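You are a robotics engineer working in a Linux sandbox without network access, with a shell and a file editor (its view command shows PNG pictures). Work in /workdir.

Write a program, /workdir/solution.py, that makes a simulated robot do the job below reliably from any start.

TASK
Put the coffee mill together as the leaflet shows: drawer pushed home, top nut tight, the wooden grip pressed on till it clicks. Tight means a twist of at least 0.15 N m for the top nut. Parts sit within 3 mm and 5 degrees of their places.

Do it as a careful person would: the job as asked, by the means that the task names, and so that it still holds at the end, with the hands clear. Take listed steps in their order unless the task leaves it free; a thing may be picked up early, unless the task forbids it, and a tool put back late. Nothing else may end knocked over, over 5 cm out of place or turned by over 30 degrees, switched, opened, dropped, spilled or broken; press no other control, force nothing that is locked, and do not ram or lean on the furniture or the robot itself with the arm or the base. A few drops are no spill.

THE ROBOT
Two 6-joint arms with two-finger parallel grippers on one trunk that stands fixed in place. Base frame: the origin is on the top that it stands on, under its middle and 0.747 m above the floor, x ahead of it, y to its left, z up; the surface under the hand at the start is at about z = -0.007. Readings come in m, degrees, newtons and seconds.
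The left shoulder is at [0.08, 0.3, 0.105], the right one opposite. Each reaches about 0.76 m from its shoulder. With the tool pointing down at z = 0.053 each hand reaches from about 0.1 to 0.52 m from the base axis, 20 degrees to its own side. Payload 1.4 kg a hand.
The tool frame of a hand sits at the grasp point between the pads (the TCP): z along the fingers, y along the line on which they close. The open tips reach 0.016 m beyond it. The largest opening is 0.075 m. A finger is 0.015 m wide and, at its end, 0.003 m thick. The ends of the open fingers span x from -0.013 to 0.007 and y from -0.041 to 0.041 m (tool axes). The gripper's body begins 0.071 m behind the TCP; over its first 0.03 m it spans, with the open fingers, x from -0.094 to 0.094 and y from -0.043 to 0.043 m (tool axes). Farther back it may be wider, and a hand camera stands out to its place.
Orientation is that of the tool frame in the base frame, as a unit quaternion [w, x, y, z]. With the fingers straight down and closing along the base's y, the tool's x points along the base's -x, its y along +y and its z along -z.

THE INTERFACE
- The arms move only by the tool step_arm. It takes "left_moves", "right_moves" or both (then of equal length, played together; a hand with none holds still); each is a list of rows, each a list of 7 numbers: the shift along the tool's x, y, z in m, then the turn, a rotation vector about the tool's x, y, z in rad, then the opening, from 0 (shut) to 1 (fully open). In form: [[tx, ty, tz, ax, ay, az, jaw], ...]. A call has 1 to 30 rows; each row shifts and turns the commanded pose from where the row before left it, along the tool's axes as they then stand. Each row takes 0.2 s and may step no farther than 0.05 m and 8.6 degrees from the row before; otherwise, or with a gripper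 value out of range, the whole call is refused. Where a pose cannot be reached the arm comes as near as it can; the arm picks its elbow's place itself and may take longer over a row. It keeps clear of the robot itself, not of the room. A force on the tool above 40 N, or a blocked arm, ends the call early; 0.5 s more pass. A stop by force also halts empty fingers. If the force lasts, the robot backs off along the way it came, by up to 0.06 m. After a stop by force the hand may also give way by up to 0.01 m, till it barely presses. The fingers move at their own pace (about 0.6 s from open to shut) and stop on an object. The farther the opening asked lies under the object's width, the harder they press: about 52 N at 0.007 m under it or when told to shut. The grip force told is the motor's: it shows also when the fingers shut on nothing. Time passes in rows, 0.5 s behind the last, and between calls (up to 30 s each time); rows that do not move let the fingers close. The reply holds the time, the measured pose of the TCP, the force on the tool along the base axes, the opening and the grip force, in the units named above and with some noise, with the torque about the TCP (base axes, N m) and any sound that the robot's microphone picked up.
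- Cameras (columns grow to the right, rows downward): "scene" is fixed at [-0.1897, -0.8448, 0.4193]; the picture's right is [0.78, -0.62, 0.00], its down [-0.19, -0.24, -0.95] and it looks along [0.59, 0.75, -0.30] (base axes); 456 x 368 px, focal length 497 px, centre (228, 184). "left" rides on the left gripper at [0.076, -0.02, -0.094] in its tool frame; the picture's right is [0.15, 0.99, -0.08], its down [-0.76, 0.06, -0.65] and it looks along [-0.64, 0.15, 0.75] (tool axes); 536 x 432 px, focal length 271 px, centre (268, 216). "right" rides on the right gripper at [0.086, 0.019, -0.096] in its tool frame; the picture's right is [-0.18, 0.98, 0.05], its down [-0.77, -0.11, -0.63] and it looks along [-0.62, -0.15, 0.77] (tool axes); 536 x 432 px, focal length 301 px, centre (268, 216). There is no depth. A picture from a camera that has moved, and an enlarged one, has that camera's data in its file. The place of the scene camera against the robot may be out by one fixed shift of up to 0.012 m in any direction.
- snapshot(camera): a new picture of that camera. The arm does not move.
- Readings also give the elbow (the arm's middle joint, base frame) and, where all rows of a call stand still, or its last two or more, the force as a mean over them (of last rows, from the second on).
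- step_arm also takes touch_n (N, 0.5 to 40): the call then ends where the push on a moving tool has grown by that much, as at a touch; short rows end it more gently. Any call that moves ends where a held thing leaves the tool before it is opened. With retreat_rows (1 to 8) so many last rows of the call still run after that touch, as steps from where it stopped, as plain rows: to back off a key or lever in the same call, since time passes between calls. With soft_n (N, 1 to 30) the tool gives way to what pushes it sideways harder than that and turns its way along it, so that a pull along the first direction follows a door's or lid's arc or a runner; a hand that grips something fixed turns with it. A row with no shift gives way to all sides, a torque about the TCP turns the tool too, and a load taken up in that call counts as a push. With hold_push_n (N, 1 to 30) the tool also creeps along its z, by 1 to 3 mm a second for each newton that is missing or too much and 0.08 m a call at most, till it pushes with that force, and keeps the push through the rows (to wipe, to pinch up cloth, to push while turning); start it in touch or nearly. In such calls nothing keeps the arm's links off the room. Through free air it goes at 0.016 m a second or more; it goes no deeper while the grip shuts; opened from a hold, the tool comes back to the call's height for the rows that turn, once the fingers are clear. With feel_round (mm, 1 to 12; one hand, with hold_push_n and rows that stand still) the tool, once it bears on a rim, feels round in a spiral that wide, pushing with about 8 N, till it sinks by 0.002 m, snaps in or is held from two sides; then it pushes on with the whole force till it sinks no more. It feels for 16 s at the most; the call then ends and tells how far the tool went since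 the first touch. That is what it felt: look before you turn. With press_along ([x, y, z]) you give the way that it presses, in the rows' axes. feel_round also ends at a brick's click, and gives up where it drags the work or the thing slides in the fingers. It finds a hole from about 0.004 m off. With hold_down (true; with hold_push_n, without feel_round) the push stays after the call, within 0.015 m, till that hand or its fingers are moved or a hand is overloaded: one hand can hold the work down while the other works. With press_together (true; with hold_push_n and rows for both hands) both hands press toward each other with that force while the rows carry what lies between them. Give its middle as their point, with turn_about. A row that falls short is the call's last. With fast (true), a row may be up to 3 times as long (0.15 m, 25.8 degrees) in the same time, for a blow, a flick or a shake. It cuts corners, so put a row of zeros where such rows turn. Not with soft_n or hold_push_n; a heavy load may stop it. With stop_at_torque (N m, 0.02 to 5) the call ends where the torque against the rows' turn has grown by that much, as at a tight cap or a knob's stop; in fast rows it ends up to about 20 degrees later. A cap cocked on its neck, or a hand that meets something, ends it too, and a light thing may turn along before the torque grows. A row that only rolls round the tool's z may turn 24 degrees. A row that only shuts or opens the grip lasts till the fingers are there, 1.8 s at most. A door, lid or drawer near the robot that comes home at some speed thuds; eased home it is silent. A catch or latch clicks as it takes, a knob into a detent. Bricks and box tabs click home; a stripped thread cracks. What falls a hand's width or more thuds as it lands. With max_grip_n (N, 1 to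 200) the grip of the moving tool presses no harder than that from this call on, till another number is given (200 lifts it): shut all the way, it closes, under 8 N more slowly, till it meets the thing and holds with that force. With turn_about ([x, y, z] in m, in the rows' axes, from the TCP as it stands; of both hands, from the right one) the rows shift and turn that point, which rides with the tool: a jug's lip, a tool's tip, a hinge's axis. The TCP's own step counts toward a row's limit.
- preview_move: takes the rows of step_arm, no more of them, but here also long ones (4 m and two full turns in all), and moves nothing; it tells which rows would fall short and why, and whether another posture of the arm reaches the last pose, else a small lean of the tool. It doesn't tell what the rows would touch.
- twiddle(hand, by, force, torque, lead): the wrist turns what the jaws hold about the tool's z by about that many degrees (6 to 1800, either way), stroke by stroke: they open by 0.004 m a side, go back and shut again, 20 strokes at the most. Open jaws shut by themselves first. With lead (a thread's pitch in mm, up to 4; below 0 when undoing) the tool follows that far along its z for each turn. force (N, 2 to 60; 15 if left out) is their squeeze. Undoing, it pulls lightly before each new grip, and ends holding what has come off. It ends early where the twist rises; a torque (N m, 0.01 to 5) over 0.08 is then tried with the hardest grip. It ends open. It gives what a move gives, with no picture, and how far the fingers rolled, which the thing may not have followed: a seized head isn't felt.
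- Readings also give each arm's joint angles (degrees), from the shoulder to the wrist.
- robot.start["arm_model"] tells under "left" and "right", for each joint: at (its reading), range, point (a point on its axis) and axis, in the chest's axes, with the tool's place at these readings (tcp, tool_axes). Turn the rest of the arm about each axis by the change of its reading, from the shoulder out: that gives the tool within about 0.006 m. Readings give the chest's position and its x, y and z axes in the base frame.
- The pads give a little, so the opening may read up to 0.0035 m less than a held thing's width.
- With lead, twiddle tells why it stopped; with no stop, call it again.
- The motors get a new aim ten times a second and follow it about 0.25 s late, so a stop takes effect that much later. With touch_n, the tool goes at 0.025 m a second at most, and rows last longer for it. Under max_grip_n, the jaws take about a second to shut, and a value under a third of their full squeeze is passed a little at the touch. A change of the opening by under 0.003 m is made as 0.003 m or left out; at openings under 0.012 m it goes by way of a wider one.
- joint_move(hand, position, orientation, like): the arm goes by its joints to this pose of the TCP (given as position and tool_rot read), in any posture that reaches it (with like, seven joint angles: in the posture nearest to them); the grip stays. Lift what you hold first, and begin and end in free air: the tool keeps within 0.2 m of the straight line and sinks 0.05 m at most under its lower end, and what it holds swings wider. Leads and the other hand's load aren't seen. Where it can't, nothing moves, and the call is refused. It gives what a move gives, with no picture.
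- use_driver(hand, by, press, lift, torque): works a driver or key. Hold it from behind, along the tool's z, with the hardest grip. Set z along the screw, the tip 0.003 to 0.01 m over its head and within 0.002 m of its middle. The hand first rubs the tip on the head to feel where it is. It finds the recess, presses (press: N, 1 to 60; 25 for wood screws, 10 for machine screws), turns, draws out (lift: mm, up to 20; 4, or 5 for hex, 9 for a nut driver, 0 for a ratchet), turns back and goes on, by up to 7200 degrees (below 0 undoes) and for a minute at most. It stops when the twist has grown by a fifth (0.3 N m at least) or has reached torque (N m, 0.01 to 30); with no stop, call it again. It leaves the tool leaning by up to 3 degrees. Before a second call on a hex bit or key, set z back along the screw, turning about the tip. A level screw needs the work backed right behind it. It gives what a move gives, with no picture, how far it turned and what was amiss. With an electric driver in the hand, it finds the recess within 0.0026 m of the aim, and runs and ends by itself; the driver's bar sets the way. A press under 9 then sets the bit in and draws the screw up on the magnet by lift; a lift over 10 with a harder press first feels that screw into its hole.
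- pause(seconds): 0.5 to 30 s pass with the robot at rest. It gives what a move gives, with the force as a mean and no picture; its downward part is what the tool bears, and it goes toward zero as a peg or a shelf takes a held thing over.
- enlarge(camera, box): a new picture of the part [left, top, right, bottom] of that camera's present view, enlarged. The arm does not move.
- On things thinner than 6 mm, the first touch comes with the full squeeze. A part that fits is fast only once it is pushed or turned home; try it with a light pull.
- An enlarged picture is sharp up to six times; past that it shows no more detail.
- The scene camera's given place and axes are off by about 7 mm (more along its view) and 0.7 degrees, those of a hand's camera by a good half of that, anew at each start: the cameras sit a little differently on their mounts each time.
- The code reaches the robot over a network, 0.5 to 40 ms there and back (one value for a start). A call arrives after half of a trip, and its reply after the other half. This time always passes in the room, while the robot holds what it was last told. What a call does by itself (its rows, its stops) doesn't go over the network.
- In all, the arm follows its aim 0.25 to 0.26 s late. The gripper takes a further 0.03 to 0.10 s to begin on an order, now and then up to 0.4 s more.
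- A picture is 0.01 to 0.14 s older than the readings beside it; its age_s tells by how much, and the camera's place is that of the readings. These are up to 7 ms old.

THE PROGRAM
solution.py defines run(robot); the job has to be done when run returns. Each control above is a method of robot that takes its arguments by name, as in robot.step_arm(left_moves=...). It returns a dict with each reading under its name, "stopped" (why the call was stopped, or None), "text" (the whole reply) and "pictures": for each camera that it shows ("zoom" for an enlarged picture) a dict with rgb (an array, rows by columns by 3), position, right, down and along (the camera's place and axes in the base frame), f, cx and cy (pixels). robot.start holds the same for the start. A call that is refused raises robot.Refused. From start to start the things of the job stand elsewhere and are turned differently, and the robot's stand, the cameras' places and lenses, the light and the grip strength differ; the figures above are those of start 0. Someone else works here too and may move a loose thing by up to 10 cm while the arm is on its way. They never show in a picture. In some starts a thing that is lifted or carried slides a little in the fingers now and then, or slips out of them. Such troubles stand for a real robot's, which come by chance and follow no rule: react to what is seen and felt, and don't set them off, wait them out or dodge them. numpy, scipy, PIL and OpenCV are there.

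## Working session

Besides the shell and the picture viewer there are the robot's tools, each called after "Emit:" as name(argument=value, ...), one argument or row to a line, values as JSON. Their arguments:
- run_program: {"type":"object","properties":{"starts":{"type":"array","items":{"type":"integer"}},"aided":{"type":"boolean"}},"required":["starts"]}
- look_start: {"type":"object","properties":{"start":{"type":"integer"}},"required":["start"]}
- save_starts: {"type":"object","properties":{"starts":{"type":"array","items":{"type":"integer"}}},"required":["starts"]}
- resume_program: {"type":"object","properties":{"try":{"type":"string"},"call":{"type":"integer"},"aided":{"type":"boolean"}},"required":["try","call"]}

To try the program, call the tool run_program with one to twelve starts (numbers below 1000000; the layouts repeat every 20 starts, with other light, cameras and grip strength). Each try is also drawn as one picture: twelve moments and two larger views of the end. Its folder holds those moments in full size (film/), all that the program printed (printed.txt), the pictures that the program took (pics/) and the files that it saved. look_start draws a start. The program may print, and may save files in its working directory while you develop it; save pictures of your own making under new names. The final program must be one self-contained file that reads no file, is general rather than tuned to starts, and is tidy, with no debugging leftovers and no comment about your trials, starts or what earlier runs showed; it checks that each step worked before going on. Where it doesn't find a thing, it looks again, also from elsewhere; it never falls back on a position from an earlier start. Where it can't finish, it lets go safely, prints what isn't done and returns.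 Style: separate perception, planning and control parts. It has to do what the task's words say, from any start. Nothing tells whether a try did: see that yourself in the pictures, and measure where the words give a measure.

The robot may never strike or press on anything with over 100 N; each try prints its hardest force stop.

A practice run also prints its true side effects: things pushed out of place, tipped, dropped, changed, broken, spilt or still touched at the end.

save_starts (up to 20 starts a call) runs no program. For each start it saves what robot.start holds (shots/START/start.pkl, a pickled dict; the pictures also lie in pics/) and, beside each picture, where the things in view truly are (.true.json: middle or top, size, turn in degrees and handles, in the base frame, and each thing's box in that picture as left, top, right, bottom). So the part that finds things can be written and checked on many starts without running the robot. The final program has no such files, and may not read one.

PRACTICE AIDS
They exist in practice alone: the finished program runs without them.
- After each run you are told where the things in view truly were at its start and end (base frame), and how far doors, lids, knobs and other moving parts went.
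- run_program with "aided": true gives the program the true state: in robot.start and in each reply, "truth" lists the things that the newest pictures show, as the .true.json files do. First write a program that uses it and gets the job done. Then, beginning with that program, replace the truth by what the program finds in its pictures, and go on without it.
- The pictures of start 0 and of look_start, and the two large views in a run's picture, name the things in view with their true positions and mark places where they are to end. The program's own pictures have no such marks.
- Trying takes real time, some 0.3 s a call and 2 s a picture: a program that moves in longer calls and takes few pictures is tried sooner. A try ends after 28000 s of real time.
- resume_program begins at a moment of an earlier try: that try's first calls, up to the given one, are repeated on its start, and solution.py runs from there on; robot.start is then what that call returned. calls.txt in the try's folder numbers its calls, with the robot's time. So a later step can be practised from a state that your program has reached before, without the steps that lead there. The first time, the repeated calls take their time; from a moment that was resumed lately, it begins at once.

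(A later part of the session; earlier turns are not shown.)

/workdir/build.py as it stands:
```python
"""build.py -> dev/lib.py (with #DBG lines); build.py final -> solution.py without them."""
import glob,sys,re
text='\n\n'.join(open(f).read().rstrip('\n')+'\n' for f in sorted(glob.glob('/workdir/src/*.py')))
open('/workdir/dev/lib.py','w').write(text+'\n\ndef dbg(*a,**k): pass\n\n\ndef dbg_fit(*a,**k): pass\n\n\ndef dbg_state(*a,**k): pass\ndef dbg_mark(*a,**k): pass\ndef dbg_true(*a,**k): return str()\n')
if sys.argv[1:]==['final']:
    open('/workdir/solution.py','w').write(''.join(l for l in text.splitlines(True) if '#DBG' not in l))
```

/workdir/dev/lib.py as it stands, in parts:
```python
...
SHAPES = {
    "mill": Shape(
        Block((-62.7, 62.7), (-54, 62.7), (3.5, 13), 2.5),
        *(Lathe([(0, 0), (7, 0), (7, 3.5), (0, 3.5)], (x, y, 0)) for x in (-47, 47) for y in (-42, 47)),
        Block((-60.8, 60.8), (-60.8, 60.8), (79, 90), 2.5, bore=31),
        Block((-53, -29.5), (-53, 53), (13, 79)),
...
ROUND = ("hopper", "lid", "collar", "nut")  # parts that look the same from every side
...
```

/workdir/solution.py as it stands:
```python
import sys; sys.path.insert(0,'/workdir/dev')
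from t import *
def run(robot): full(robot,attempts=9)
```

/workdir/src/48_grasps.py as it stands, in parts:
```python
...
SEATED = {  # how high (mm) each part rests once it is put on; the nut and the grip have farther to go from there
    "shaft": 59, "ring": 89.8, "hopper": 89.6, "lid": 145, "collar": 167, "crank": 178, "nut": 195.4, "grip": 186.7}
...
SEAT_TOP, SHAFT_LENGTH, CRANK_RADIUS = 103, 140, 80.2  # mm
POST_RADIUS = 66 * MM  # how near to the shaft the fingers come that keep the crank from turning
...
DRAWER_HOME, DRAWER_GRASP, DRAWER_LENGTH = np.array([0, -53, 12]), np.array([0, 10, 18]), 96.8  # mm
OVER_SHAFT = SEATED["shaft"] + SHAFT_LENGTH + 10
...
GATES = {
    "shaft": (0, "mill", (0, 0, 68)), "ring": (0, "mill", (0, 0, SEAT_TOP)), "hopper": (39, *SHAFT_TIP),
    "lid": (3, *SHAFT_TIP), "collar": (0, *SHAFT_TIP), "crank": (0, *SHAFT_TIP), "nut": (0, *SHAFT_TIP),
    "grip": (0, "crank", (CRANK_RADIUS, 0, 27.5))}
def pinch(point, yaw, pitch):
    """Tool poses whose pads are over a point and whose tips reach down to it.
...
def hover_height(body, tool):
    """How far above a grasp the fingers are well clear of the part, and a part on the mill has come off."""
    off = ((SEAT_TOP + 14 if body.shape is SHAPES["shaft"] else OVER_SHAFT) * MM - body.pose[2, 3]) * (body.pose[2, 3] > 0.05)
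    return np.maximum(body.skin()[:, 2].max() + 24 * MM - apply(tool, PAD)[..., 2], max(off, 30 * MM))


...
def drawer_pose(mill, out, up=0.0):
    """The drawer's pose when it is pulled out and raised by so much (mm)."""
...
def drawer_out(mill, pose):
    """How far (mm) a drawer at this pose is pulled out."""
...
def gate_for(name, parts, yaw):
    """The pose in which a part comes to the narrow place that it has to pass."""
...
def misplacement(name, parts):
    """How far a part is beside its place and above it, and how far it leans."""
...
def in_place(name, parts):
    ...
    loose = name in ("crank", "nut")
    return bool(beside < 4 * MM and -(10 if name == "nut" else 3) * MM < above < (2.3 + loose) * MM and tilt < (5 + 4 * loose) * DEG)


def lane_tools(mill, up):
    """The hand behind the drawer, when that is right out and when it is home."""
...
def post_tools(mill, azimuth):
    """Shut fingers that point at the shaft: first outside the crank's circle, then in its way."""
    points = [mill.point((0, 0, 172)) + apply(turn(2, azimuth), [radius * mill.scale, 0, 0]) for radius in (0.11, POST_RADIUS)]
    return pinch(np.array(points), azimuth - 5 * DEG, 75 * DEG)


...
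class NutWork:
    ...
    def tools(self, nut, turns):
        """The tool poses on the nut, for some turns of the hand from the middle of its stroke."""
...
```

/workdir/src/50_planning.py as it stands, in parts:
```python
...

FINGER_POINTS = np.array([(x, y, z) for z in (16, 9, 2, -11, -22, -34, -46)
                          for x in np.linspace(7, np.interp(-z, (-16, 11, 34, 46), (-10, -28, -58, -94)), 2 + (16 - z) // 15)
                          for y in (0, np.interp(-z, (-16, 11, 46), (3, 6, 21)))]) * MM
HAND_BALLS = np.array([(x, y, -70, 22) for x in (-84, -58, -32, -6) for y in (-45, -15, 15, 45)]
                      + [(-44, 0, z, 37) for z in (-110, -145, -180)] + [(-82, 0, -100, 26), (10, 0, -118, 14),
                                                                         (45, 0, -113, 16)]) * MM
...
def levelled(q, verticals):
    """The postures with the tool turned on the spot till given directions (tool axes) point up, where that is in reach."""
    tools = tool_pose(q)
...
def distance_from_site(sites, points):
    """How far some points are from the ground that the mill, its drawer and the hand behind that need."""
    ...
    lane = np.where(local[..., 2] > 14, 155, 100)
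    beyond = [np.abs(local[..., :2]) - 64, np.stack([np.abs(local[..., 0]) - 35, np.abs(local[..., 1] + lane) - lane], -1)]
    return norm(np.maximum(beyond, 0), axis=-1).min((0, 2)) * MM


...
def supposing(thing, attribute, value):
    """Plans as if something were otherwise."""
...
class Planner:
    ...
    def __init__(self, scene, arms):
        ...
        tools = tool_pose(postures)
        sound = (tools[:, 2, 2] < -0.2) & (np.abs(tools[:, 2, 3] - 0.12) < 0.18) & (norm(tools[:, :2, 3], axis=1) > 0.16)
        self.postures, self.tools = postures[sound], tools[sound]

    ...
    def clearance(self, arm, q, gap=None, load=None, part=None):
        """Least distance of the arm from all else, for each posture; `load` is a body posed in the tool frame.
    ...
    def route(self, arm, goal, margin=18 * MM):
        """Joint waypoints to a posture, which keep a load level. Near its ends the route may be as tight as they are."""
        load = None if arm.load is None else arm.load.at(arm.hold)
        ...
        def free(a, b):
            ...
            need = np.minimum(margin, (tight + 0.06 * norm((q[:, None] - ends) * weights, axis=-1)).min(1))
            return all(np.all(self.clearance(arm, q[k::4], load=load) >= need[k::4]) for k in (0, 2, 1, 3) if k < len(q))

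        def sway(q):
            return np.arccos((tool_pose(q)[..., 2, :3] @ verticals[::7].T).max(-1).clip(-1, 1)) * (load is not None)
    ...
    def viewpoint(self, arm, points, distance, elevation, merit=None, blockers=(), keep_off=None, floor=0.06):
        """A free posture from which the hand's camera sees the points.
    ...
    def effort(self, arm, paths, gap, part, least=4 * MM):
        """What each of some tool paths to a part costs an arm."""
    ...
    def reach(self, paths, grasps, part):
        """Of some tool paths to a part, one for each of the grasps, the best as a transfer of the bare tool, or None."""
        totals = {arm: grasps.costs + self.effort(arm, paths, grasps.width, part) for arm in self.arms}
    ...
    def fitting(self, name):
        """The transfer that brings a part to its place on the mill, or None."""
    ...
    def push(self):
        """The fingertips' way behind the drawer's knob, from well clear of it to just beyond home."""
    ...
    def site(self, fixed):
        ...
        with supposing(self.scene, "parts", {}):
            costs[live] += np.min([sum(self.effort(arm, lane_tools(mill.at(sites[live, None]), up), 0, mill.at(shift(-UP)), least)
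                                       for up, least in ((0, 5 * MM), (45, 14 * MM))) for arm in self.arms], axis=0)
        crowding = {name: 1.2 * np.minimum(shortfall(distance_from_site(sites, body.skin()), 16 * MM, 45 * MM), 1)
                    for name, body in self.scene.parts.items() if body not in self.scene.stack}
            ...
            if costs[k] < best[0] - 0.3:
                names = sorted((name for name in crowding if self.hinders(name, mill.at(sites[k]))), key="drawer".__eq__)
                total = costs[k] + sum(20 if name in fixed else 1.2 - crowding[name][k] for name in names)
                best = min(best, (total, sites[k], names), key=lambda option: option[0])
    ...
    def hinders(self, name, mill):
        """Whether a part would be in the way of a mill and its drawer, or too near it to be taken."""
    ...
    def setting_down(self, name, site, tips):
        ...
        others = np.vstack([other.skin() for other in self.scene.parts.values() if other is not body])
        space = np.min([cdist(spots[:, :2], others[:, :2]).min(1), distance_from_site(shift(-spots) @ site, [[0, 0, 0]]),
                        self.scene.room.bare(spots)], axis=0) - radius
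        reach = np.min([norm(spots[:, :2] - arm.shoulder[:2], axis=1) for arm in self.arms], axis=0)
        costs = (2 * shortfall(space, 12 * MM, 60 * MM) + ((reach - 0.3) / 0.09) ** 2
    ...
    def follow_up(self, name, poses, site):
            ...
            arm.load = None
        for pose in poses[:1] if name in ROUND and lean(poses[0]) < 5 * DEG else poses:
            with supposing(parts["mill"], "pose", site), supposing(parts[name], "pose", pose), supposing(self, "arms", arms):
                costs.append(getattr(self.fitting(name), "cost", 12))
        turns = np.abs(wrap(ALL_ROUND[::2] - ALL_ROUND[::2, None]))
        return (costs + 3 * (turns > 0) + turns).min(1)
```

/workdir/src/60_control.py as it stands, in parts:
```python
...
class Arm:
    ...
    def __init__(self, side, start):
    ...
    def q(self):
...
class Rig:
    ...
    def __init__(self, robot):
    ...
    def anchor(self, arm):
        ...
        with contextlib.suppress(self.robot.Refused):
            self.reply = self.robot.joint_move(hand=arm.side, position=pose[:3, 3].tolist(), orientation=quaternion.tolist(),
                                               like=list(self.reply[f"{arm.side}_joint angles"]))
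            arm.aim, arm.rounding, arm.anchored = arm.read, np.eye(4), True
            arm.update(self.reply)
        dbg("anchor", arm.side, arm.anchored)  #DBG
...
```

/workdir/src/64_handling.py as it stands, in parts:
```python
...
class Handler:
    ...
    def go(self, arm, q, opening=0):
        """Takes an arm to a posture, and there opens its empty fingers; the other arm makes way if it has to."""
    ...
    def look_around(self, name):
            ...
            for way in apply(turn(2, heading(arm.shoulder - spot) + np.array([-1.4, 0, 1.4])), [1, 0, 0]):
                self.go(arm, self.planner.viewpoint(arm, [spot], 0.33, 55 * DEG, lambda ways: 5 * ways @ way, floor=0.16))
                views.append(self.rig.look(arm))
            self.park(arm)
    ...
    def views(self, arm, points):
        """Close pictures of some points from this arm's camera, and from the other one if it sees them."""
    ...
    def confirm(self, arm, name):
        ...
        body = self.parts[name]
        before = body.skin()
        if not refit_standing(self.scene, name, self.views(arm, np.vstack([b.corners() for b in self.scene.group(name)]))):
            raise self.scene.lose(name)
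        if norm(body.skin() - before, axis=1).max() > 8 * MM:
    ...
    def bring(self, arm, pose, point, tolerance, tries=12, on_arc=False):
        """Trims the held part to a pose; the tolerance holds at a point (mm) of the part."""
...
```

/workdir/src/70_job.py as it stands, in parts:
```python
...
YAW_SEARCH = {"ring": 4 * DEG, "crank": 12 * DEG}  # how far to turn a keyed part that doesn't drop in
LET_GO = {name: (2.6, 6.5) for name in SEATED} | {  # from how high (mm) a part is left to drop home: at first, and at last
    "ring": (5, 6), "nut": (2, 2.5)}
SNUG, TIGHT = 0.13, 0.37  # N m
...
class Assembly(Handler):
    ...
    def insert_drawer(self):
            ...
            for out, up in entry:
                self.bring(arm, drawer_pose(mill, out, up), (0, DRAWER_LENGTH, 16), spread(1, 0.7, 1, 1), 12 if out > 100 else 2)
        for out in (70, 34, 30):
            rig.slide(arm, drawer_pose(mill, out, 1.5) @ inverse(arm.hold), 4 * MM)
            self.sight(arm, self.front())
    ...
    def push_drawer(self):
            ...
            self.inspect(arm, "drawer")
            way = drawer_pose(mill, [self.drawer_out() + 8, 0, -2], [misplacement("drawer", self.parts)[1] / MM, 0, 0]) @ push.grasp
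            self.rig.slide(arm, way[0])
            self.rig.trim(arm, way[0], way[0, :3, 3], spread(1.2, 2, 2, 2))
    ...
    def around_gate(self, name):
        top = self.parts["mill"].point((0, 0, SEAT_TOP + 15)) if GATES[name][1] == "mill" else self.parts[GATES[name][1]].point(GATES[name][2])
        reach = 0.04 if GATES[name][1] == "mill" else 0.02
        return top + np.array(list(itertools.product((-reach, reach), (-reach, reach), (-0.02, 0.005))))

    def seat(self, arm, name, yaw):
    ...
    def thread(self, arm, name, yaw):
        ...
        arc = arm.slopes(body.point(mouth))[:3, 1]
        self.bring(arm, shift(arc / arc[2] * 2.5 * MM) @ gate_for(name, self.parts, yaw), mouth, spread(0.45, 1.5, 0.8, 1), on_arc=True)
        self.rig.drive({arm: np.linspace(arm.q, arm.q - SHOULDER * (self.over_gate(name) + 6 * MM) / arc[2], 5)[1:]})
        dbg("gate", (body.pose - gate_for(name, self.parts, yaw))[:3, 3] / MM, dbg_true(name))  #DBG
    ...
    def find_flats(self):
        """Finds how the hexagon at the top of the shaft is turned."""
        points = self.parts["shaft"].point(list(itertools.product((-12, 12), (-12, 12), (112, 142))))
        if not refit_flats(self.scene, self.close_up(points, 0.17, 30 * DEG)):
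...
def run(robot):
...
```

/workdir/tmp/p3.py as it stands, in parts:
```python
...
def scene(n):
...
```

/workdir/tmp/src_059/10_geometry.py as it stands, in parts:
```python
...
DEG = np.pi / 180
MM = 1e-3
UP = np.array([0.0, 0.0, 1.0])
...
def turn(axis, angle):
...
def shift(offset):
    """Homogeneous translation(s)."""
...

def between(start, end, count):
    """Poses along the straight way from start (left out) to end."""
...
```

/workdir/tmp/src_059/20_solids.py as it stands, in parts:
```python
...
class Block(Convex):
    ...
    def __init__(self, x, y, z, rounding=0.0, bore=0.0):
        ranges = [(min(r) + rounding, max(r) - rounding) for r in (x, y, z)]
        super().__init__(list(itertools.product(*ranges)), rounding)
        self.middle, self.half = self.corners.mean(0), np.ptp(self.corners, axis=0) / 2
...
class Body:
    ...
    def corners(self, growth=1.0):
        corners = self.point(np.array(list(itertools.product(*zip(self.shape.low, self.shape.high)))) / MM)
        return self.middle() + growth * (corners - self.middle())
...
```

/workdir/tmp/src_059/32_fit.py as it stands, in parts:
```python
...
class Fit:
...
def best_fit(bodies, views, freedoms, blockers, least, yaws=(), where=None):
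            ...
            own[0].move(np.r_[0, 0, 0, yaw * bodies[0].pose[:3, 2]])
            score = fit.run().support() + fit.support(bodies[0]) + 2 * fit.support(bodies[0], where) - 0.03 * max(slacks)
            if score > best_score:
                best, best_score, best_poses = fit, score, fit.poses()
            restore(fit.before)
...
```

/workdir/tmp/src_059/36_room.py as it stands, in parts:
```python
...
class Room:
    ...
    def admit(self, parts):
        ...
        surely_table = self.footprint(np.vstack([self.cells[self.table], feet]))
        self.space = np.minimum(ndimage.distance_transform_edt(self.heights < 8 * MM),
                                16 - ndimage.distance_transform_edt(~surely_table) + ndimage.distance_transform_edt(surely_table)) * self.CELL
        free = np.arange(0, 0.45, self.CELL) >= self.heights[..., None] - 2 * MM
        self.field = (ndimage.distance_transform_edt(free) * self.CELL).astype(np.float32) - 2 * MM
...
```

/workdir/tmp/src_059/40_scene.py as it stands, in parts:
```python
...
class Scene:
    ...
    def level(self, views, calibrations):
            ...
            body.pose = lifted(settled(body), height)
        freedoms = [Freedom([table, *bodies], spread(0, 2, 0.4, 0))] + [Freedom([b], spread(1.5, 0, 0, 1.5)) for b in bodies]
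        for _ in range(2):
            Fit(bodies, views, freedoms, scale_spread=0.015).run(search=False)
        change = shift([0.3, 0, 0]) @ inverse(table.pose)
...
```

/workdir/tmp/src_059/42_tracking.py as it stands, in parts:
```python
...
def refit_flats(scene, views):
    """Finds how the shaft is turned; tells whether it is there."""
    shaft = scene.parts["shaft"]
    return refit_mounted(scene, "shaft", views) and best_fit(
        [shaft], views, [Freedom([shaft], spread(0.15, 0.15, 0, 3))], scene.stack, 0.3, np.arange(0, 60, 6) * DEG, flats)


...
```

```bash
cd /workdir && cat > tmp/e.py <<'E'
from sub import sub
sub('src/32_fit.py','''            score = fit.run().support() + fit.support(bodies[0]) + 2 * fit.support(bodies[0], where) - 0.03 * max(slacks)
''','''            fit.run()
            score = fit.support() + fit.support(bodies[0]) + 2 * fit.support(bodies[0], where) - 0.03 * max(slacks)
''')
sub('src/36_room.py','''        self.space = np.minimum(ndimage.distance_transform_edt(self.heights < 8 * MM),
                                16 - ndimage.distance_transform_edt(~surely_table) + ndimage.distance_transform_edt(surely_table)) * self.CELL
''','''        from_edge = 16 - ndimage.distance_transform_edt(~surely_table) + ndimage.distance_transform_edt(surely_table)
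        self.space = np.minimum(ndimage.distance_transform_edt(self.heights < 8 * MM), from_edge) * self.CELL
''')
sub('src/40_scene.py','''        freedoms = [Freedom([table, *bodies], spread(0, 2, 0.4, 0))] + [Freedom([b], spread(1.5, 0, 0, 1.5)) for b in bodies]
''','''        freedoms = [Freedom([table, *bodies], spread(0, 2, 0.4, 0))]
        freedoms += [Freedom([body], spread(1.5, 0, 0, 1.5)) for body in bodies]
''')
sub('src/42_tracking.py','''    shaft = scene.parts["shaft"]
    return refit_mounted(scene, "shaft", views) and best_fit(
        [shaft], views, [Freedom([shaft], spread(0.15, 0.15, 0, 3))], scene.stack, 0.3, np.arange(0, 60, 6) * DEG, flats)
''','''    shaft, yaws = scene.parts["shaft"], np.arange(0, 60, 6) * DEG
    return refit_mounted(scene, "shaft", views) and best_fit(
        [shaft], views, [Freedom([shaft], spread(0.15, 0.15, 0, 3))], scene.stack, 0.3, yaws, flats)
''')
G='src/48_grasps.py'
sub(G,'''    off = ((SEAT_TOP + 14 if body.shape is SHAPES["shaft"] else OVER_SHAFT) * MM - body.pose[2, 3]) * (body.pose[2, 3] > 0.05)
''','''    free_at = (SEAT_TOP + 14 if body.shape is SHAPES["shaft"] else OVER_SHAFT) * MM
    off = free_at - body.pose[2, 3] if body.pose[2, 3] > 0.05 else 0
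''')
sub(G,'''    return bool(beside < 4 * MM and -(10 if name == "nut" else 3) * MM < above < (2.3 + loose) * MM and tilt < (5 + 4 * loose) * DEG)
''','''    lowest, highest = -(10 if name == "nut" else 3) * MM, (2.3 + loose) * MM
    return bool(beside < 4 * MM and lowest < above < highest and tilt < (5 + 4 * loose) * DEG)
''')
sub(G,'''    points = [mill.point((0, 0, 172)) + apply(turn(2, azimuth), [radius * mill.scale, 0, 0]) for radius in (0.11, POST_RADIUS)]
    return pinch(np.array(points), azimuth - 5 * DEG, 75 * DEG)
''','''    points = mill.point((0, 0, 172)) + np.outer([0.11, POST_RADIUS], apply(turn(2, azimuth), [mill.scale, 0, 0]))
    return pinch(points, azimuth - 5 * DEG, 75 * DEG)
''')
P='src/50_planning.py'
sub(P,'''FINGER_POINTS = np.array([(x, y, z) for z in (16, 9, 2, -11, -22, -34, -46)
                          for x in np.linspace(7, np.interp(-z, (-16, 11, 34, 46), (-10, -28, -58, -94)), 2 + (16 - z) // 15)
                          for y in (0, np.interp(-z, (-16, 11, 46), (3, 6, 21)))]) * MM
''','''FINGER_POINTS = np.array([
    (x, y, z) for z in (16, 9, 2, -11, -22, -34, -46)
    for x in np.linspace(7, np.interp(-z, (-16, 11, 34, 46), (-10, -28, -58, -94)), 2 + (16 - z) // 15)
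    for y in (0, np.interp(-z, (-16, 11, 46), (3, 6, 21)))]) * MM
''')
sub(P,'''"""The postures with the tool turned on the spot till given directions (tool axes) point up, where that is in reach."""''',
'''"""The postures with the tool turned on the spot till given directions (tool axes) point up, where it can."""''')
sub(P,'''    beyond = [np.abs(local[..., :2]) - 64, np.stack([np.abs(local[..., 0]) - 35, np.abs(local[..., 1] + lane) - lane], -1)]
''','''    beyond = [np.abs(local[..., :2]) - 64,
              np.stack([np.abs(local[..., 0]) - 35, np.abs(local[..., 1] + lane) - lane], -1)]
''')
sub(P,'''        sound = (tools[:, 2, 2] < -0.2) & (np.abs(tools[:, 2, 3] - 0.12) < 0.18) & (norm(tools[:, :2, 3], axis=1) > 0.16)
''','''        height, reach = tools[:, 2, 3], norm(tools[:, :2, 3], axis=1)
        sound = (tools[:, 2, 2] < -0.2) & (np.abs(height - 0.12) < 0.18) & (reach > 0.16)
''')
sub(P,'''"""Joint waypoints to a posture, which keep a load level. Near its ends the route may be as tight as they are."""''',
'''"""Joint waypoints to a posture that keep a load level. Near its ends a route may be as tight as they are."""''')
sub(P,'''            return all(np.all(self.clearance(arm, q[k::4], load=load) >= need[k::4]) for k in (0, 2, 1, 3) if k < len(q))
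''','''            return all(np.all(self.clearance(arm, q[k::4], load=load) >= need[k::4])
                       for k in (0, 2, 1, 3) if k < len(q))
''')
sub(P,'''"""Of some tool paths to a part, one for each of the grasps, the best as a transfer of the bare tool, or None."""''',
'''"""Of some tool paths to a part, one for each grasp, the best as a transfer of the bare tool, or None."""''')
sub(P,'''            costs[live] += np.min([sum(self.effort(arm, lane_tools(mill.at(sites[live, None]), up), 0, mill.at(shift(-UP)), least)
                                       for up, least in ((0, 5 * MM), (45, 14 * MM))) for arm in self.arms], axis=0)
''','''            mills, nowhere = mill.at(sites[live, None]), mill.at(shift(-UP))
            costs[live] += np.min([sum(self.effort(arm, lane_tools(mills, up), 0, nowhere, least)
                                       for up, least in ((0, 5 * MM), (45, 14 * MM))) for arm in self.arms], axis=0)
''')
sub(P,'''                names = sorted((name for name in crowding if self.hinders(name, mill.at(sites[k]))), key="drawer".__eq__)
''','''                names = [name for name in crowding if self.hinders(name, mill.at(sites[k]))]
                names.sort(key=lambda name: name == "drawer")
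''')
sub(P,'''        space = np.min([cdist(spots[:, :2], others[:, :2]).min(1), distance_from_site(shift(-spots) @ site, [[0, 0, 0]]),
                        self.scene.room.bare(spots)], axis=0) - radius
''','''        space = np.min([cdist(spots[:, :2], others[:, :2]).min(1), self.scene.room.bare(spots),
                        distance_from_site(shift(-spots) @ site, [[0, 0, 0]])], axis=0) - radius
''')
sub(P,'''        for pose in poses[:1] if name in ROUND and lean(poses[0]) < 5 * DEG else poses:
            with supposing(parts["mill"], "pose", site), supposing(parts[name], "pose", pose), supposing(self, "arms", arms):
                costs.append(getattr(self.fitting(name), "cost", 12))
''','''        with supposing(parts["mill"], "pose", site), supposing(self, "arms", arms):
            for pose in poses[:1] if name in ROUND and lean(poses[0]) < 5 * DEG else poses:
                with supposing(parts[name], "pose", pose):
                    costs.append(getattr(self.fitting(name), "cost", 12))
''')
sub('src/60_control.py','''            self.reply = self.robot.joint_move(hand=arm.side, position=pose[:3, 3].tolist(), orientation=quaternion.tolist(),
                                               like=list(self.reply[f"{arm.side}_joint angles"]))
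''','''            self.reply = self.robot.joint_move(
                hand=arm.side, position=pose[:3, 3].tolist(), orientation=quaternion.tolist(),
                like=list(self.reply[f"{arm.side}_joint angles"]))
''')
H='src/64_handling.py'
sub(H,'''                self.go(arm, self.planner.viewpoint(arm, [spot], 0.33, 55 * DEG, lambda ways: 5 * ways @ way, floor=0.16))
''','''                posture = self.planner.viewpoint(arm, [spot], 0.33, 55 * DEG, lambda ways: 5 * ways @ way, floor=0.16)
                self.go(arm, posture)
''')
sub(H,'''        before = body.skin()
        if not refit_standing(self.scene, name, self.views(arm, np.vstack([b.corners() for b in self.scene.group(name)]))):
''','''        before, points = body.skin(), np.vstack([member.corners() for member in self.scene.group(name)])
        if not refit_standing(self.scene, name, self.views(arm, points)):
''')
J='src/70_job.py'
sub(J,'''LET_GO = {name: (2.6, 6.5) for name in SEATED} | {  # from how high (mm) a part is left to drop home: at first, and at last
''','''LET_GO = {name: (2.6, 6.5) for name in SEATED} | {  # from how high (mm) a part may sink home: at first, and at last
''')
sub(J,'''                self.bring(arm, drawer_pose(mill, out, up), (0, DRAWER_LENGTH, 16), spread(1, 0.7, 1, 1), 12 if out > 100 else 2)
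''','''                self.bring(arm, drawer_pose(mill, out, up), (0, DRAWER_LENGTH, 16), spread(1, 0.7, 1, 1),
                           tries=12 if out > 100 else 2)
''')
sub(J,'''            way = drawer_pose(mill, [self.drawer_out() + 8, 0, -2], [misplacement("drawer", self.parts)[1] / MM, 0, 0]) @ push.grasp
''','''            raised = misplacement("drawer", self.parts)[1] / MM
            way = drawer_pose(mill, [self.drawer_out() + 8, 0, -2], [raised, 0, 0]) @ push.grasp
''')
sub(J,'''        top = self.parts["mill"].point((0, 0, SEAT_TOP + 15)) if GATES[name][1] == "mill" else self.parts[GATES[name][1]].point(GATES[name][2])
        reach = 0.04 if GATES[name][1] == "mill" else 0.02
        return top + np.array(list(itertools.product((-reach, reach), (-reach, reach), (-0.02, 0.005))))
''','''        _, target, point = GATES[name]
        point, reach = ((0, 0, SEAT_TOP + 15), 0.04) if target == "mill" else (point, 0.02)
        return self.parts[target].point(point) + box_corners((-reach, reach), (-reach, reach), (-0.02, 0.005))
''')
sub(J,'''        self.bring(arm, shift(arc / arc[2] * 2.5 * MM) @ gate_for(name, self.parts, yaw), mouth, spread(0.45, 1.5, 0.8, 1), on_arc=True)
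''','''        pose = shift(arc / arc[2] * 2.5 * MM) @ gate_for(name, self.parts, yaw)
        self.bring(arm, pose, mouth, spread(0.45, 1.5, 0.8, 1), on_arc=True)
''')
sub(J,'''point(list(itertools.product((-12, 12), (-12, 12), (112, 142))))''','''point(box_corners((-12, 12), (-12, 12), (112, 142)))''')
sub('src/10_geometry.py','''def between(start, end, count):''','''def box_corners(*ranges):
    return np.array(list(itertools.product(*ranges)))


def between(start, end, count):''')
sub('src/20_solids.py','super().__init__(list(itertools.product(*ranges)), rounding)','super().__init__(box_corners(*ranges), rounding)')
sub('src/20_solids.py','self.point(np.array(list(itertools.product(*zip(self.shape.low, self.shape.high)))) / MM)','self.point(box_corners(*zip(self.shape.low, self.shape.high)) / MM)')
E
./py tmp/e.py && python3 build.py && python3 build.py final && awk 'length>120' solution.py; grep -n "itertools.product" src/*.py | cut -c1-150; cat tmp/dropstat.py | head -30
```

```text
src/10_geometry.py:101:    return np.array(list(itertools.product(*ranges)))
src/40_scene.py:108:        leans = itertools.product(LEANS[name] * fallen, (0, 1) if name in ("drawer", "crank") else (0,))
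src/40_scene.py:109:        for tip, axis in [*itertools.product(RESTS[name], (0,)), *leans]:
src/50_planning.py:314:        for arm, side, pitch in itertools.product(self.arms, np.array([0, -15, 15]) * DEG, np.array([30, 36]) * DEG):
src/60_control.py:258:            for chosen in list(itertools.product((0, 1), repeat=6))[1:]:
import glob,re
g=lambda s: re.sub(r'\s+',' ',s).replace('[ ','[').replace(' ]',']')
for d in sorted(glob.glob('/workdir/runs/0[345]*')):
    try: L=open(d+'/log.txt').read().split('\n')
    except: continue
    nt=sum(' take ' in l for l in L); ev=[]
    for i,l in enumerate(L):
        if 'TROUBLE' in l and 'held thing' in l:
            t=next((x for x in L[i::-1] if ' take ' in x),'- - - - - -').split()
            at=next((x for x in L[i::-1] if ' at [' in x),'')
            s=next((x for x in L[i:] if ' search ' in x),'')
            ev.append('%s:%s(%s) %s -> %s'%(l.split()[0],t[3],t[0],g(at.split(' at ')[-1]).split('miss')[0],g(s.split('search')[-1])))
    if nt>2 or ev: print(d[-12:],nt,*ev)
```

```bash
cd /workdir && cat src/30_calibration.py src/34_search.py
```

```text
# ---------------------------------------------------------------------------
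# Perception: pictures and self-calibration
# ---------------------------------------------------------------------------

SAG = np.array([0, 0.04, 0.04, 0.33, 1.1, 1.5]) * DEG  # per N m of gravity torque
BACKLASH = np.array([0.17, 0.03, 0.03, 0.04, 0.06, 0.06]) * DEG
JOINT_NOISE = np.array([0.08, 0.04, 0.04, 0.05, 0.06, 0.06]) * DEG
ERROR_SPREAD = np.tile(np.r_[np.array([0.7, 0.5, 0.5, 2, 2, 2]) * DEG,  # joint offsets
                             [4 * MM] * 3, [0.4 * DEG] * 3,  # camera mount
                             [4 * MM] * 3, np.array([0.4, 0.4, 0.01]) * DEG], 2)  # arm base
ERRORS = len(ERROR_SPREAD)


@dataclass
class Calibration:
    """What turns an arm's motor readings into the true poses of its tool and camera."""
    side: str
    told_base: np.ndarray
    told_mount: np.ndarray
    errors: np.ndarray = field(default_factory=lambda: np.zeros(ERRORS // 2))

    @property
    def mount(self):
        return self.told_mount @ from_twist(self.errors[6:12])

    @property
    def base(self):
        return self.told_base @ from_twist(self.errors[12:])

    def joints(self, read, play):
        return read + self.errors[:6] + SAG * gravity_torques(read) - BACKLASH * play


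class View:
    """One hand camera picture, with the arm's state when it was taken."""

    def __init__(self, picture, calibration, read, play, gap):
        self.rgb = np.ascontiguousarray(picture["rgb"])
        self.f = picture["f"]
        self.centre = np.array([picture["cx"], picture["cy"]]) - 0.5
        self.size = np.array(self.rgb.shape[1::-1])
        self.side, self.calibration = calibration.side, calibration
        self.read, self.play, self.gap = read.copy(), play.copy(), gap
        self.others = []  # bodies of the other hand that may be in the picture
        self.cache = {}
        self.locate()

    def locate(self, joint_error=0.0):
        self.q = self.calibration.joints(self.read, self.play) + joint_error
        self.pose = self.calibration.base @ tool_pose(self.q) @ self.calibration.mount

    def gripper(self):
        """The fingers and the palm of the hand that carries the camera."""
        return gripper_bodies(self.pose @ inverse(self.calibration.mount), self.gap)[:3]

    def project(self, points):
        """Pixels and depths of base-frame points."""
        local = apply(inverse(self.pose), points)
        slopes = local[..., :2] / np.maximum(local[..., 2:], 0.1 * norm(local[..., :2], axis=-1, keepdims=True))
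        return slopes * self.f + self.centre, local[..., 2]

    def contains(self, pixels, margin=0):
        return np.all((pixels >= margin) & (pixels <= self.size - 1 - margin), -1)

    def open_area(self):
        """Mask of the pixels that the camera's own gripper doesn't cover."""
        mask = np.full(self.rgb.shape[:2], 255, np.uint8)
        for body in self.gripper():
            self.blank(mask, apply(body.pose, np.vstack([s.corners for s in body.shape.solids])), self.f / 15)
        return mask

    def blank(self, mask, points, margin):
        """Clears a mask within the outline of some points, and so many pixels around it."""
        pixels, depth = self.project(points)
        if depth.max() > 0.02:
            hull = cv2.convexHull(pixels.astype(np.int32))
            cv2.fillConvexPoly(mask, hull, 0)
            cv2.polylines(mask, [hull], True, 0, int(2 * margin))


def find_features(view):
    """Viewing rays (camera axes, z = 1) and descriptors of a picture's SIFT points."""
    grey = cv2.cvtColor(view.rgb, cv2.COLOR_RGB2GRAY)
    sift = cv2.SIFT_create(900, contrastThreshold=0.02, enable_precise_upscale=True)
    points, descriptors = sift.detectAndCompute(grey, view.open_area())
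    if len(points) < 5:
        return np.zeros((0, 3)), np.zeros((0, 128), np.float32)
    rays = (np.array([p.pt for p in points]) - view.centre) / view.f
    return np.c_[rays, np.ones(len(rays))], np.sqrt(descriptors / descriptors.sum(1, keepdims=True))


def match_features(descriptors):
    """Index pairs of distinctive mutual matches, counted through all pictures."""
    first = np.cumsum([0] + [len(d) for d in descriptors])
    pairs = [np.zeros((0, 2), int)]
    for i, j in itertools.combinations(range(len(descriptors)), 2):
        if len(descriptors[i]) and len(descriptors[j]):
            distance = 1 - descriptors[i] @ descriptors[j].T
            rows, best = np.arange(len(distance)), distance.argmin(1)
            mutual, nearest = distance.argmin(0)[best] == rows, distance[rows, best]
            distance[rows, best] = 1
            good = mutual & (nearest < 0.62 * distance.min(1))
            if good.sum() >= 8:
                pairs.append(np.c_[rows[good] + first[i], best[good] + first[j]])
    return np.vstack(pairs)


def camera_jacobians(views):
    """Each camera's shift and turn (base axes) per calibration error of the two arms."""
    out = np.zeros((len(views), 6, 2, ERRORS // 2))
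    for row, view in zip(out, views):
        reach = apply(inverse(view.calibration.base), view.pose[:3, 3])
        by_base = np.eye(6)
        by_base[:3, 3:] = np.cross(np.eye(3), reach).T
        row[:, list(SIDES).index(view.side)] = np.c_[jacobian(view.q, reach), np.kron(np.eye(2), view.pose[:3, :3]),
                                                     by_base]
    return out.reshape(-1, 6, ERRORS)


def set_errors(views, errors, joint_errors):
    for view, joint_error in zip(views, joint_errors):
        view.calibration.errors = errors.reshape(2, -1)[list(SIDES).index(view.side)].copy()
        view.locate(joint_error)
    return np.array([view.pose for view in views])


def align_rays(views, errors, owner, rays, pairs, tolerances):
    """Adjusts the errors till matched rays meet; also returns the matches that do."""
    prior = 1 / ERROR_SPREAD ** 2
    i, j = owner[pairs.T]
    for tolerance in tolerances:
        poses = set_errors(views, errors, np.zeros((len(views), 6)))
        world = unit(np.einsum("nij,nj->ni", poses[owner, :3, :3], rays))
        a, b = world[pairs.T]
        base = poses[j, :3, 3] - poses[i, :3, 3]
        normal = np.cross(a, b)
        size = np.hypot(norm(np.cross(base, a), axis=1), norm(np.cross(base, b), axis=1)) + 0.02
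        miss = (base * normal).sum(1) / size
        depth = np.stack([(np.cross(base, r) * normal).sum(1) for r in (a, b)]) / ((normal ** 2).sum(1) + 1e-9)
        ahead = (depth.min(0) > 0.08) | ((a * b).sum(1) > 0.99)
        moves = camera_jacobians(views)
        slope = (np.einsum("ni,nij->nj", np.c_[-normal, np.cross(a, np.cross(b, base))], moves[i])
                 + np.einsum("ni,nij->nj", np.c_[normal, np.cross(b, np.cross(base, a))], moves[j])) / size[:, None]
        weight = 0.1 * ahead / (tolerance * (1 + (miss / tolerance) ** 2)) ** 2
        errors = errors - np.linalg.solve(slope.T * weight @ slope + np.diag(prior),
                                          slope.T @ (weight * miss) + prior * errors)
    return errors, pairs[ahead & (np.abs(miss) < 1.5 * tolerance)]


def triangulate(poses, owner, rays, pairs):
    """Joins matches into points; returns them, the features that see them and each one's point."""
    graph = sparse.coo_matrix((np.ones(len(pairs)), tuple(pairs.T)), (len(rays), len(rays)))
    track = connected_components(graph, directed=False)[1]
    world = unit(np.einsum("nij,nj->ni", poses[owner, :3, :3], rays))
    points, features, index = [], [], []
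    for label in np.flatnonzero(np.bincount(track) >= 3):
        seen = np.flatnonzero(track == label)
        while len(set(owner[seen])) >= 3:
            origins = poses[owner[seen], :3, 3]
            across = np.eye(3) - world[seen, :, None] * world[seen, None, :]
            if np.linalg.eigvalsh(across.mean(0))[0] < 0.002:
                break
            point = np.linalg.solve(across.sum(0), np.einsum("nij,nj->i", across, origins))
            miss = norm(unit(point - origins) - world[seen], axis=1)
            if miss.max() < 0.02:
                features += list(seen)
                index += [len(points)] * len(seen)
                points.append(point)
                break
            seen = np.delete(seen, miss.argmax())
    return np.array(points).reshape(-1, 3), np.array(features, int), np.array(index, int)


def adjust_bundle(views, errors, points, owner, rays, index):
    """Refines errors, each picture's joints and the points together; returns the sound points."""
    count, rows = len(views), np.arange(2 * len(rays)).reshape(-1, 2, 1)
    state = np.r_[errors, np.zeros(6 * count)]
    prior = 1 / np.r_[ERROR_SPREAD, np.tile(JOINT_NOISE, count)] ** 2
    focal = np.array([min(view.f, 600) for view in views])[owner]

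    def blocks(values, columns, width):
        where = [a.ravel() for a in np.broadcast_arrays(rows, columns[:, None, :])]
        return sparse.csr_matrix((values.ravel(), where), (rows.size, width))

    for tolerance in (3, 2, 1.4, 1, 0.7, 0.5, 0.5, 0.5):
        poses = set_errors(views, state[:ERRORS], state[ERRORS:].reshape(-1, 6))[owner]
        reach = points[index] - poses[:, :3, 3]
        local = np.einsum("nji,nj->ni", poses[:, :3, :3], reach)
        seen = local[:, :2] / local[:, 2:]
        pixels_off = norm(seen - rays[:, :2], axis=1) * focal
        weight = focal / tolerance / np.hypot(1, pixels_off / tolerance)
        by_point = np.swapaxes(poses[:, :3, :2] - poses[:, :3, 2:3] * seen[:, None, :], 1, 2)
        by_point *= (weight / local[:, 2])[:, None, None]
        by_errors = np.concatenate([-by_point, np.cross(by_point, reach[:, None])], 2) @ camera_jacobians(views)[owner]
        by_joints = by_errors.reshape(len(rays), 2, 2, -1)[..., :6].sum(2)
        columns = np.c_[np.tile(np.arange(ERRORS), (len(rays), 1)), ERRORS + 6 * owner[:, None] + np.arange(6)]
        a = blocks(np.concatenate([by_errors, by_joints], 2), columns, len(state))
        b = blocks(by_point, 3 * index[:, None] + np.arange(3), points.size)
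        miss = ((seen - rays[:, :2]) * weight[:, None]).ravel()
        firmness = np.tile(np.eye(3), (len(points), 1, 1))
        np.add.at(firmness, index, np.swapaxes(by_point, 1, 2) @ by_point)
        spread = np.linalg.inv(firmness)
        loose = sparse.bsr_matrix((spread, np.arange(len(points)), np.arange(len(points) + 1)))
        link = (b.T @ a).toarray()
        step = -np.linalg.solve((a.T @ a).toarray() + np.diag(prior) - link.T @ (loose @ link),
                                a.T @ miss + prior * state - link.T @ (loose @ (b.T @ miss)))
        points = points - (loose @ (b.T @ miss + link @ step)).reshape(-1, 3)
        state = state + step
    set_errors(views, state[:ERRORS], state[ERRORS:].reshape(-1, 6))
    dbg("bundle", len(points), "px", np.median(pixels_off), "noise", state[ERRORS:].reshape(-1, 6).std(0) / DEG)  #DBG
    sound = np.bincount(index, pixels_off < 1.2, len(points)) >= 3
    return points[sound & (np.trace(spread, axis1=1, axis2=2) < (5 * MM) ** 2)]


def calibrate(views):
    """Finds both arms' joint offsets and camera mounts from overlapping pictures.

    Returns the points of the room that were triangulated on the way.
    """
    for view in views:
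        if "features" not in view.cache:
            view.cache["features"] = find_features(view)
    rays, descriptors = zip(*(view.cache["features"] for view in views))
    owner = np.repeat(np.arange(len(views)), [len(r) for r in rays])
    rays = np.vstack(rays)
    errors, pairs = align_rays(views, np.zeros(ERRORS), owner, rays, match_features(descriptors),
                               np.geomspace(0.06, 0.004, 20))
    points, features, index = triangulate(np.array([view.pose for view in views]), owner, rays, pairs)
    if len(points) < 30:
        raise Trouble("too little texture in view to calibrate the arms")
    return adjust_bundle(views, errors, points, owner[features], rays[features], index)
# ---------------------------------------------------------------------------
# Perception: searching the table
#
# All pictures are projected onto level planes. An edge that truly lies in such
# a plane falls on the same place from everywhere, so it stands out in their mean.
# ---------------------------------------------------------------------------

CELL, LAYER = 2.5 * MM, 4 * MM
WORK_AREA = np.array([[-0.1, -0.75], [0.75, 0.75]])


def ground_cells(area, cell):
    return np.stack(np.meshgrid(*(np.arange(low, high, cell) for low, high in area.T), 0, indexing="ij"), -1)[:, :, 0]


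def edges_from_above(view, reach=1.5, size=401):
    """A picture's edges as a camera that looks straight down would see them.

    Per pixel: the edge's merit times the cosine and the sine of twice its angle, and a weight that is in both.
    """
    if "from above" not in view.cache:
        slopes = np.linspace(-reach, reach, size)
        rays = np.stack(np.meshgrid(slopes, slopes, -1, indexing="ij"), -1)[:, :, 0]
        pixels, _ = view.project(view.pose[:3, 3] + rays)
        xx, xy, yy = sample(gradients(view), pixels).transpose(2, 0, 1)
        u, v = (np.gradient(pixels, axis=0) + 1j * np.gradient(pixels, axis=1)).transpose(2, 0, 1)
        strength = np.maximum(np.sqrt(np.hypot(xx - yy, 2 * xy)) - 1.5, 0)
        weight = (sample(view.open_area(), pixels) == 255) / (rays ** 2).sum(-1)
        edge = np.exp(1j * np.angle(xx * u * u + 2 * xy * u * v + yy * v * v)) * strength / (strength + 3) * weight
        view.cache["from above"] = np.dstack([edge.real, edge.imag, weight]).astype(np.float32)
    return view.cache["from above"], (size - 1) / (2 * reach)


class EdgeVolume:
    """The level edges over an area of the table, layer by layer."""

    def __init__(self, views, area):
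        self.views, self.area, self.cells, self.layers = views, area, ground_cells(area, CELL), {}

    def projected(self, view, height):
        """A picture's edges, as if they all lay at one height."""
        edges, focal = edges_from_above(view)
        focal /= max(view.pose[2, 3] - height, 0.02)
        warp = np.c_[np.eye(2) * CELL * focal, (self.cells[0, 0] - view.pose[:3, 3])[1::-1] * focal + len(edges) // 2]
        return cv2.warpAffine(edges, warp, self.cells.shape[1::-1], flags=cv2.INTER_LINEAR | cv2.WARP_INVERSE_MAP)

    def layer(self, index):
        if index not in self.layers:
            total = sum(self.projected(view, index * LAYER) for view in self.views)
            self.layers[index] = cv2.GaussianBlur(total[..., :2] / (total[..., 2:] + 0.3), (0, 0), 0.6)
        return self.layers[index]

    def candidates(self, body, yaws, count=14):
        """The likeliest poses for a body that rests on the face on which it rests now."""
        middle = body.middle() * [1, 1, 0]
        points, tangents = level_edges(body)
        border = int(norm((points - middle)[:, :2], axis=1).max() / CELL) + 2
        heights, which = np.unique(np.round(points[:, 2] / LAYER).astype(int), return_inverse=True)
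        volume = np.pad([self.layer(k).view(np.complex64)[..., 0] for k in heights], [(0, 0)] + [(border, border)] * 2)
        width = volume.shape[2]
        inner = np.arange(volume[0].size).reshape(-1, width)[border:-border, border:-border].ravel()
        best, best_yaw = np.zeros(len(inner)), np.zeros(len(inner))
        for yaw in yaws:
            steps = np.round(apply(turn(2, yaw), points - middle)[:, :2] / CELL).astype(int)
            offsets = which * volume[0].size + steps @ [width, 1]
            factors = np.exp(-2j * (heading(tangents) + yaw + np.pi / 2)).astype(np.complex64)
            live, score = inner, np.zeros(len(inner), np.float32)
            for summed, (offset, factor) in enumerate(zip(offsets, factors), 1):
                score += (volume.take(live + offset) * factor).real
                if summed in (12, 40):
                    live, score = live[score > 0.07 * summed], score[score > 0.07 * summed]
            at = np.searchsorted(inner, live)
            best_yaw[at[score > best[at]]] = yaw
            best[at] = np.maximum(best[at], score)
        cells = self.cells.reshape(-1, 3)
        return [shift(cells[k]) @ turn(2, best_yaw[k]) @ shift(-middle) @ body.pose
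                for k in peaks(best, cells, border * CELL, count, 0.55 * best.max())]


def peaks(scores, places, spacing, count, least):
    """The indices of the highest scores at places that lie apart."""
    chosen, scores = [], np.array(scores, float)
    while len(chosen) < count and scores.max(initial=0) > least:
        chosen.append(scores.argmax())
        scores[norm(places - places[chosen[-1]], axis=1) < spacing] = 0
    return chosen


def level_edges(body, count=160):
    """Points and tangents on a body's level edges, drawn by how well they show from above."""
    edges = moved_edges(body.pose, body.shape.edges * np.r_[[body.scale] * 3, [1] * 11])
    edges = edges[np.abs(edges[:, 5]) < 0.35]
    points = edges[:, :3] + (edges[:, 13:] + 0.3 * MM) * unit(edges[:, 6:9] + edges[:, 9:12])
    weights = np.zeros(len(edges))
    for sight in apply(turn(2, np.arange(8) * np.pi / 4 + 0.1), [0.3, 0, 0.7]):
        first, second = edges[:, 6:9] @ sight > 0, edges[:, 9:12] @ sight > 0
        shows = (first != second) + 0.4 * (first & second & (edges[:, 12] > 0) & (edges[:, 13] == 0))
        weights += shows * ~body.hides(points, body.pose[:3, 3] + sight)
    pick = np.searchsorted(np.cumsum(weights) / weights.sum(), (np.arange(count) + 0.5) / count)
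    pick = np.random.default_rng(0).permutation(pick)
    return points[pick], edges[pick, 3:6]


def nearest_views(views, point, count=10):
    showing = [view for view in views if sample(view.open_area(), view.project([[point]])[0])[0, 0] == 255]
    return sorted(showing, key=lambda view: norm(view.pose[:3, 3] - point))[:count]


def tint(body, views):
    """A body's brightness, redness and yellowness against the table around it, as log ratios."""
    middle = body.middle()
    inner = middle + 0.6 * (body.skin() - middle)
    around = middle * [1, 1, 0] + apply(turn(2, ALL_ROUND), [norm(body.corners()[0] - middle) + 15 * MM, 0, 0])
    colours = [[np.median(sample(view.rgb, view.project(points[None])[0])[0], axis=0) + 5.0
                for points in (inner, around)] for view in views]
    red, green, blue = np.median([np.log(own / table) for own, table in colours], axis=0)
    return np.array([green, red - green, green - blue])
```

```bash
cd /workdir && python3 build.py && ./st "attempts=9"
```

```text
(no output)
```

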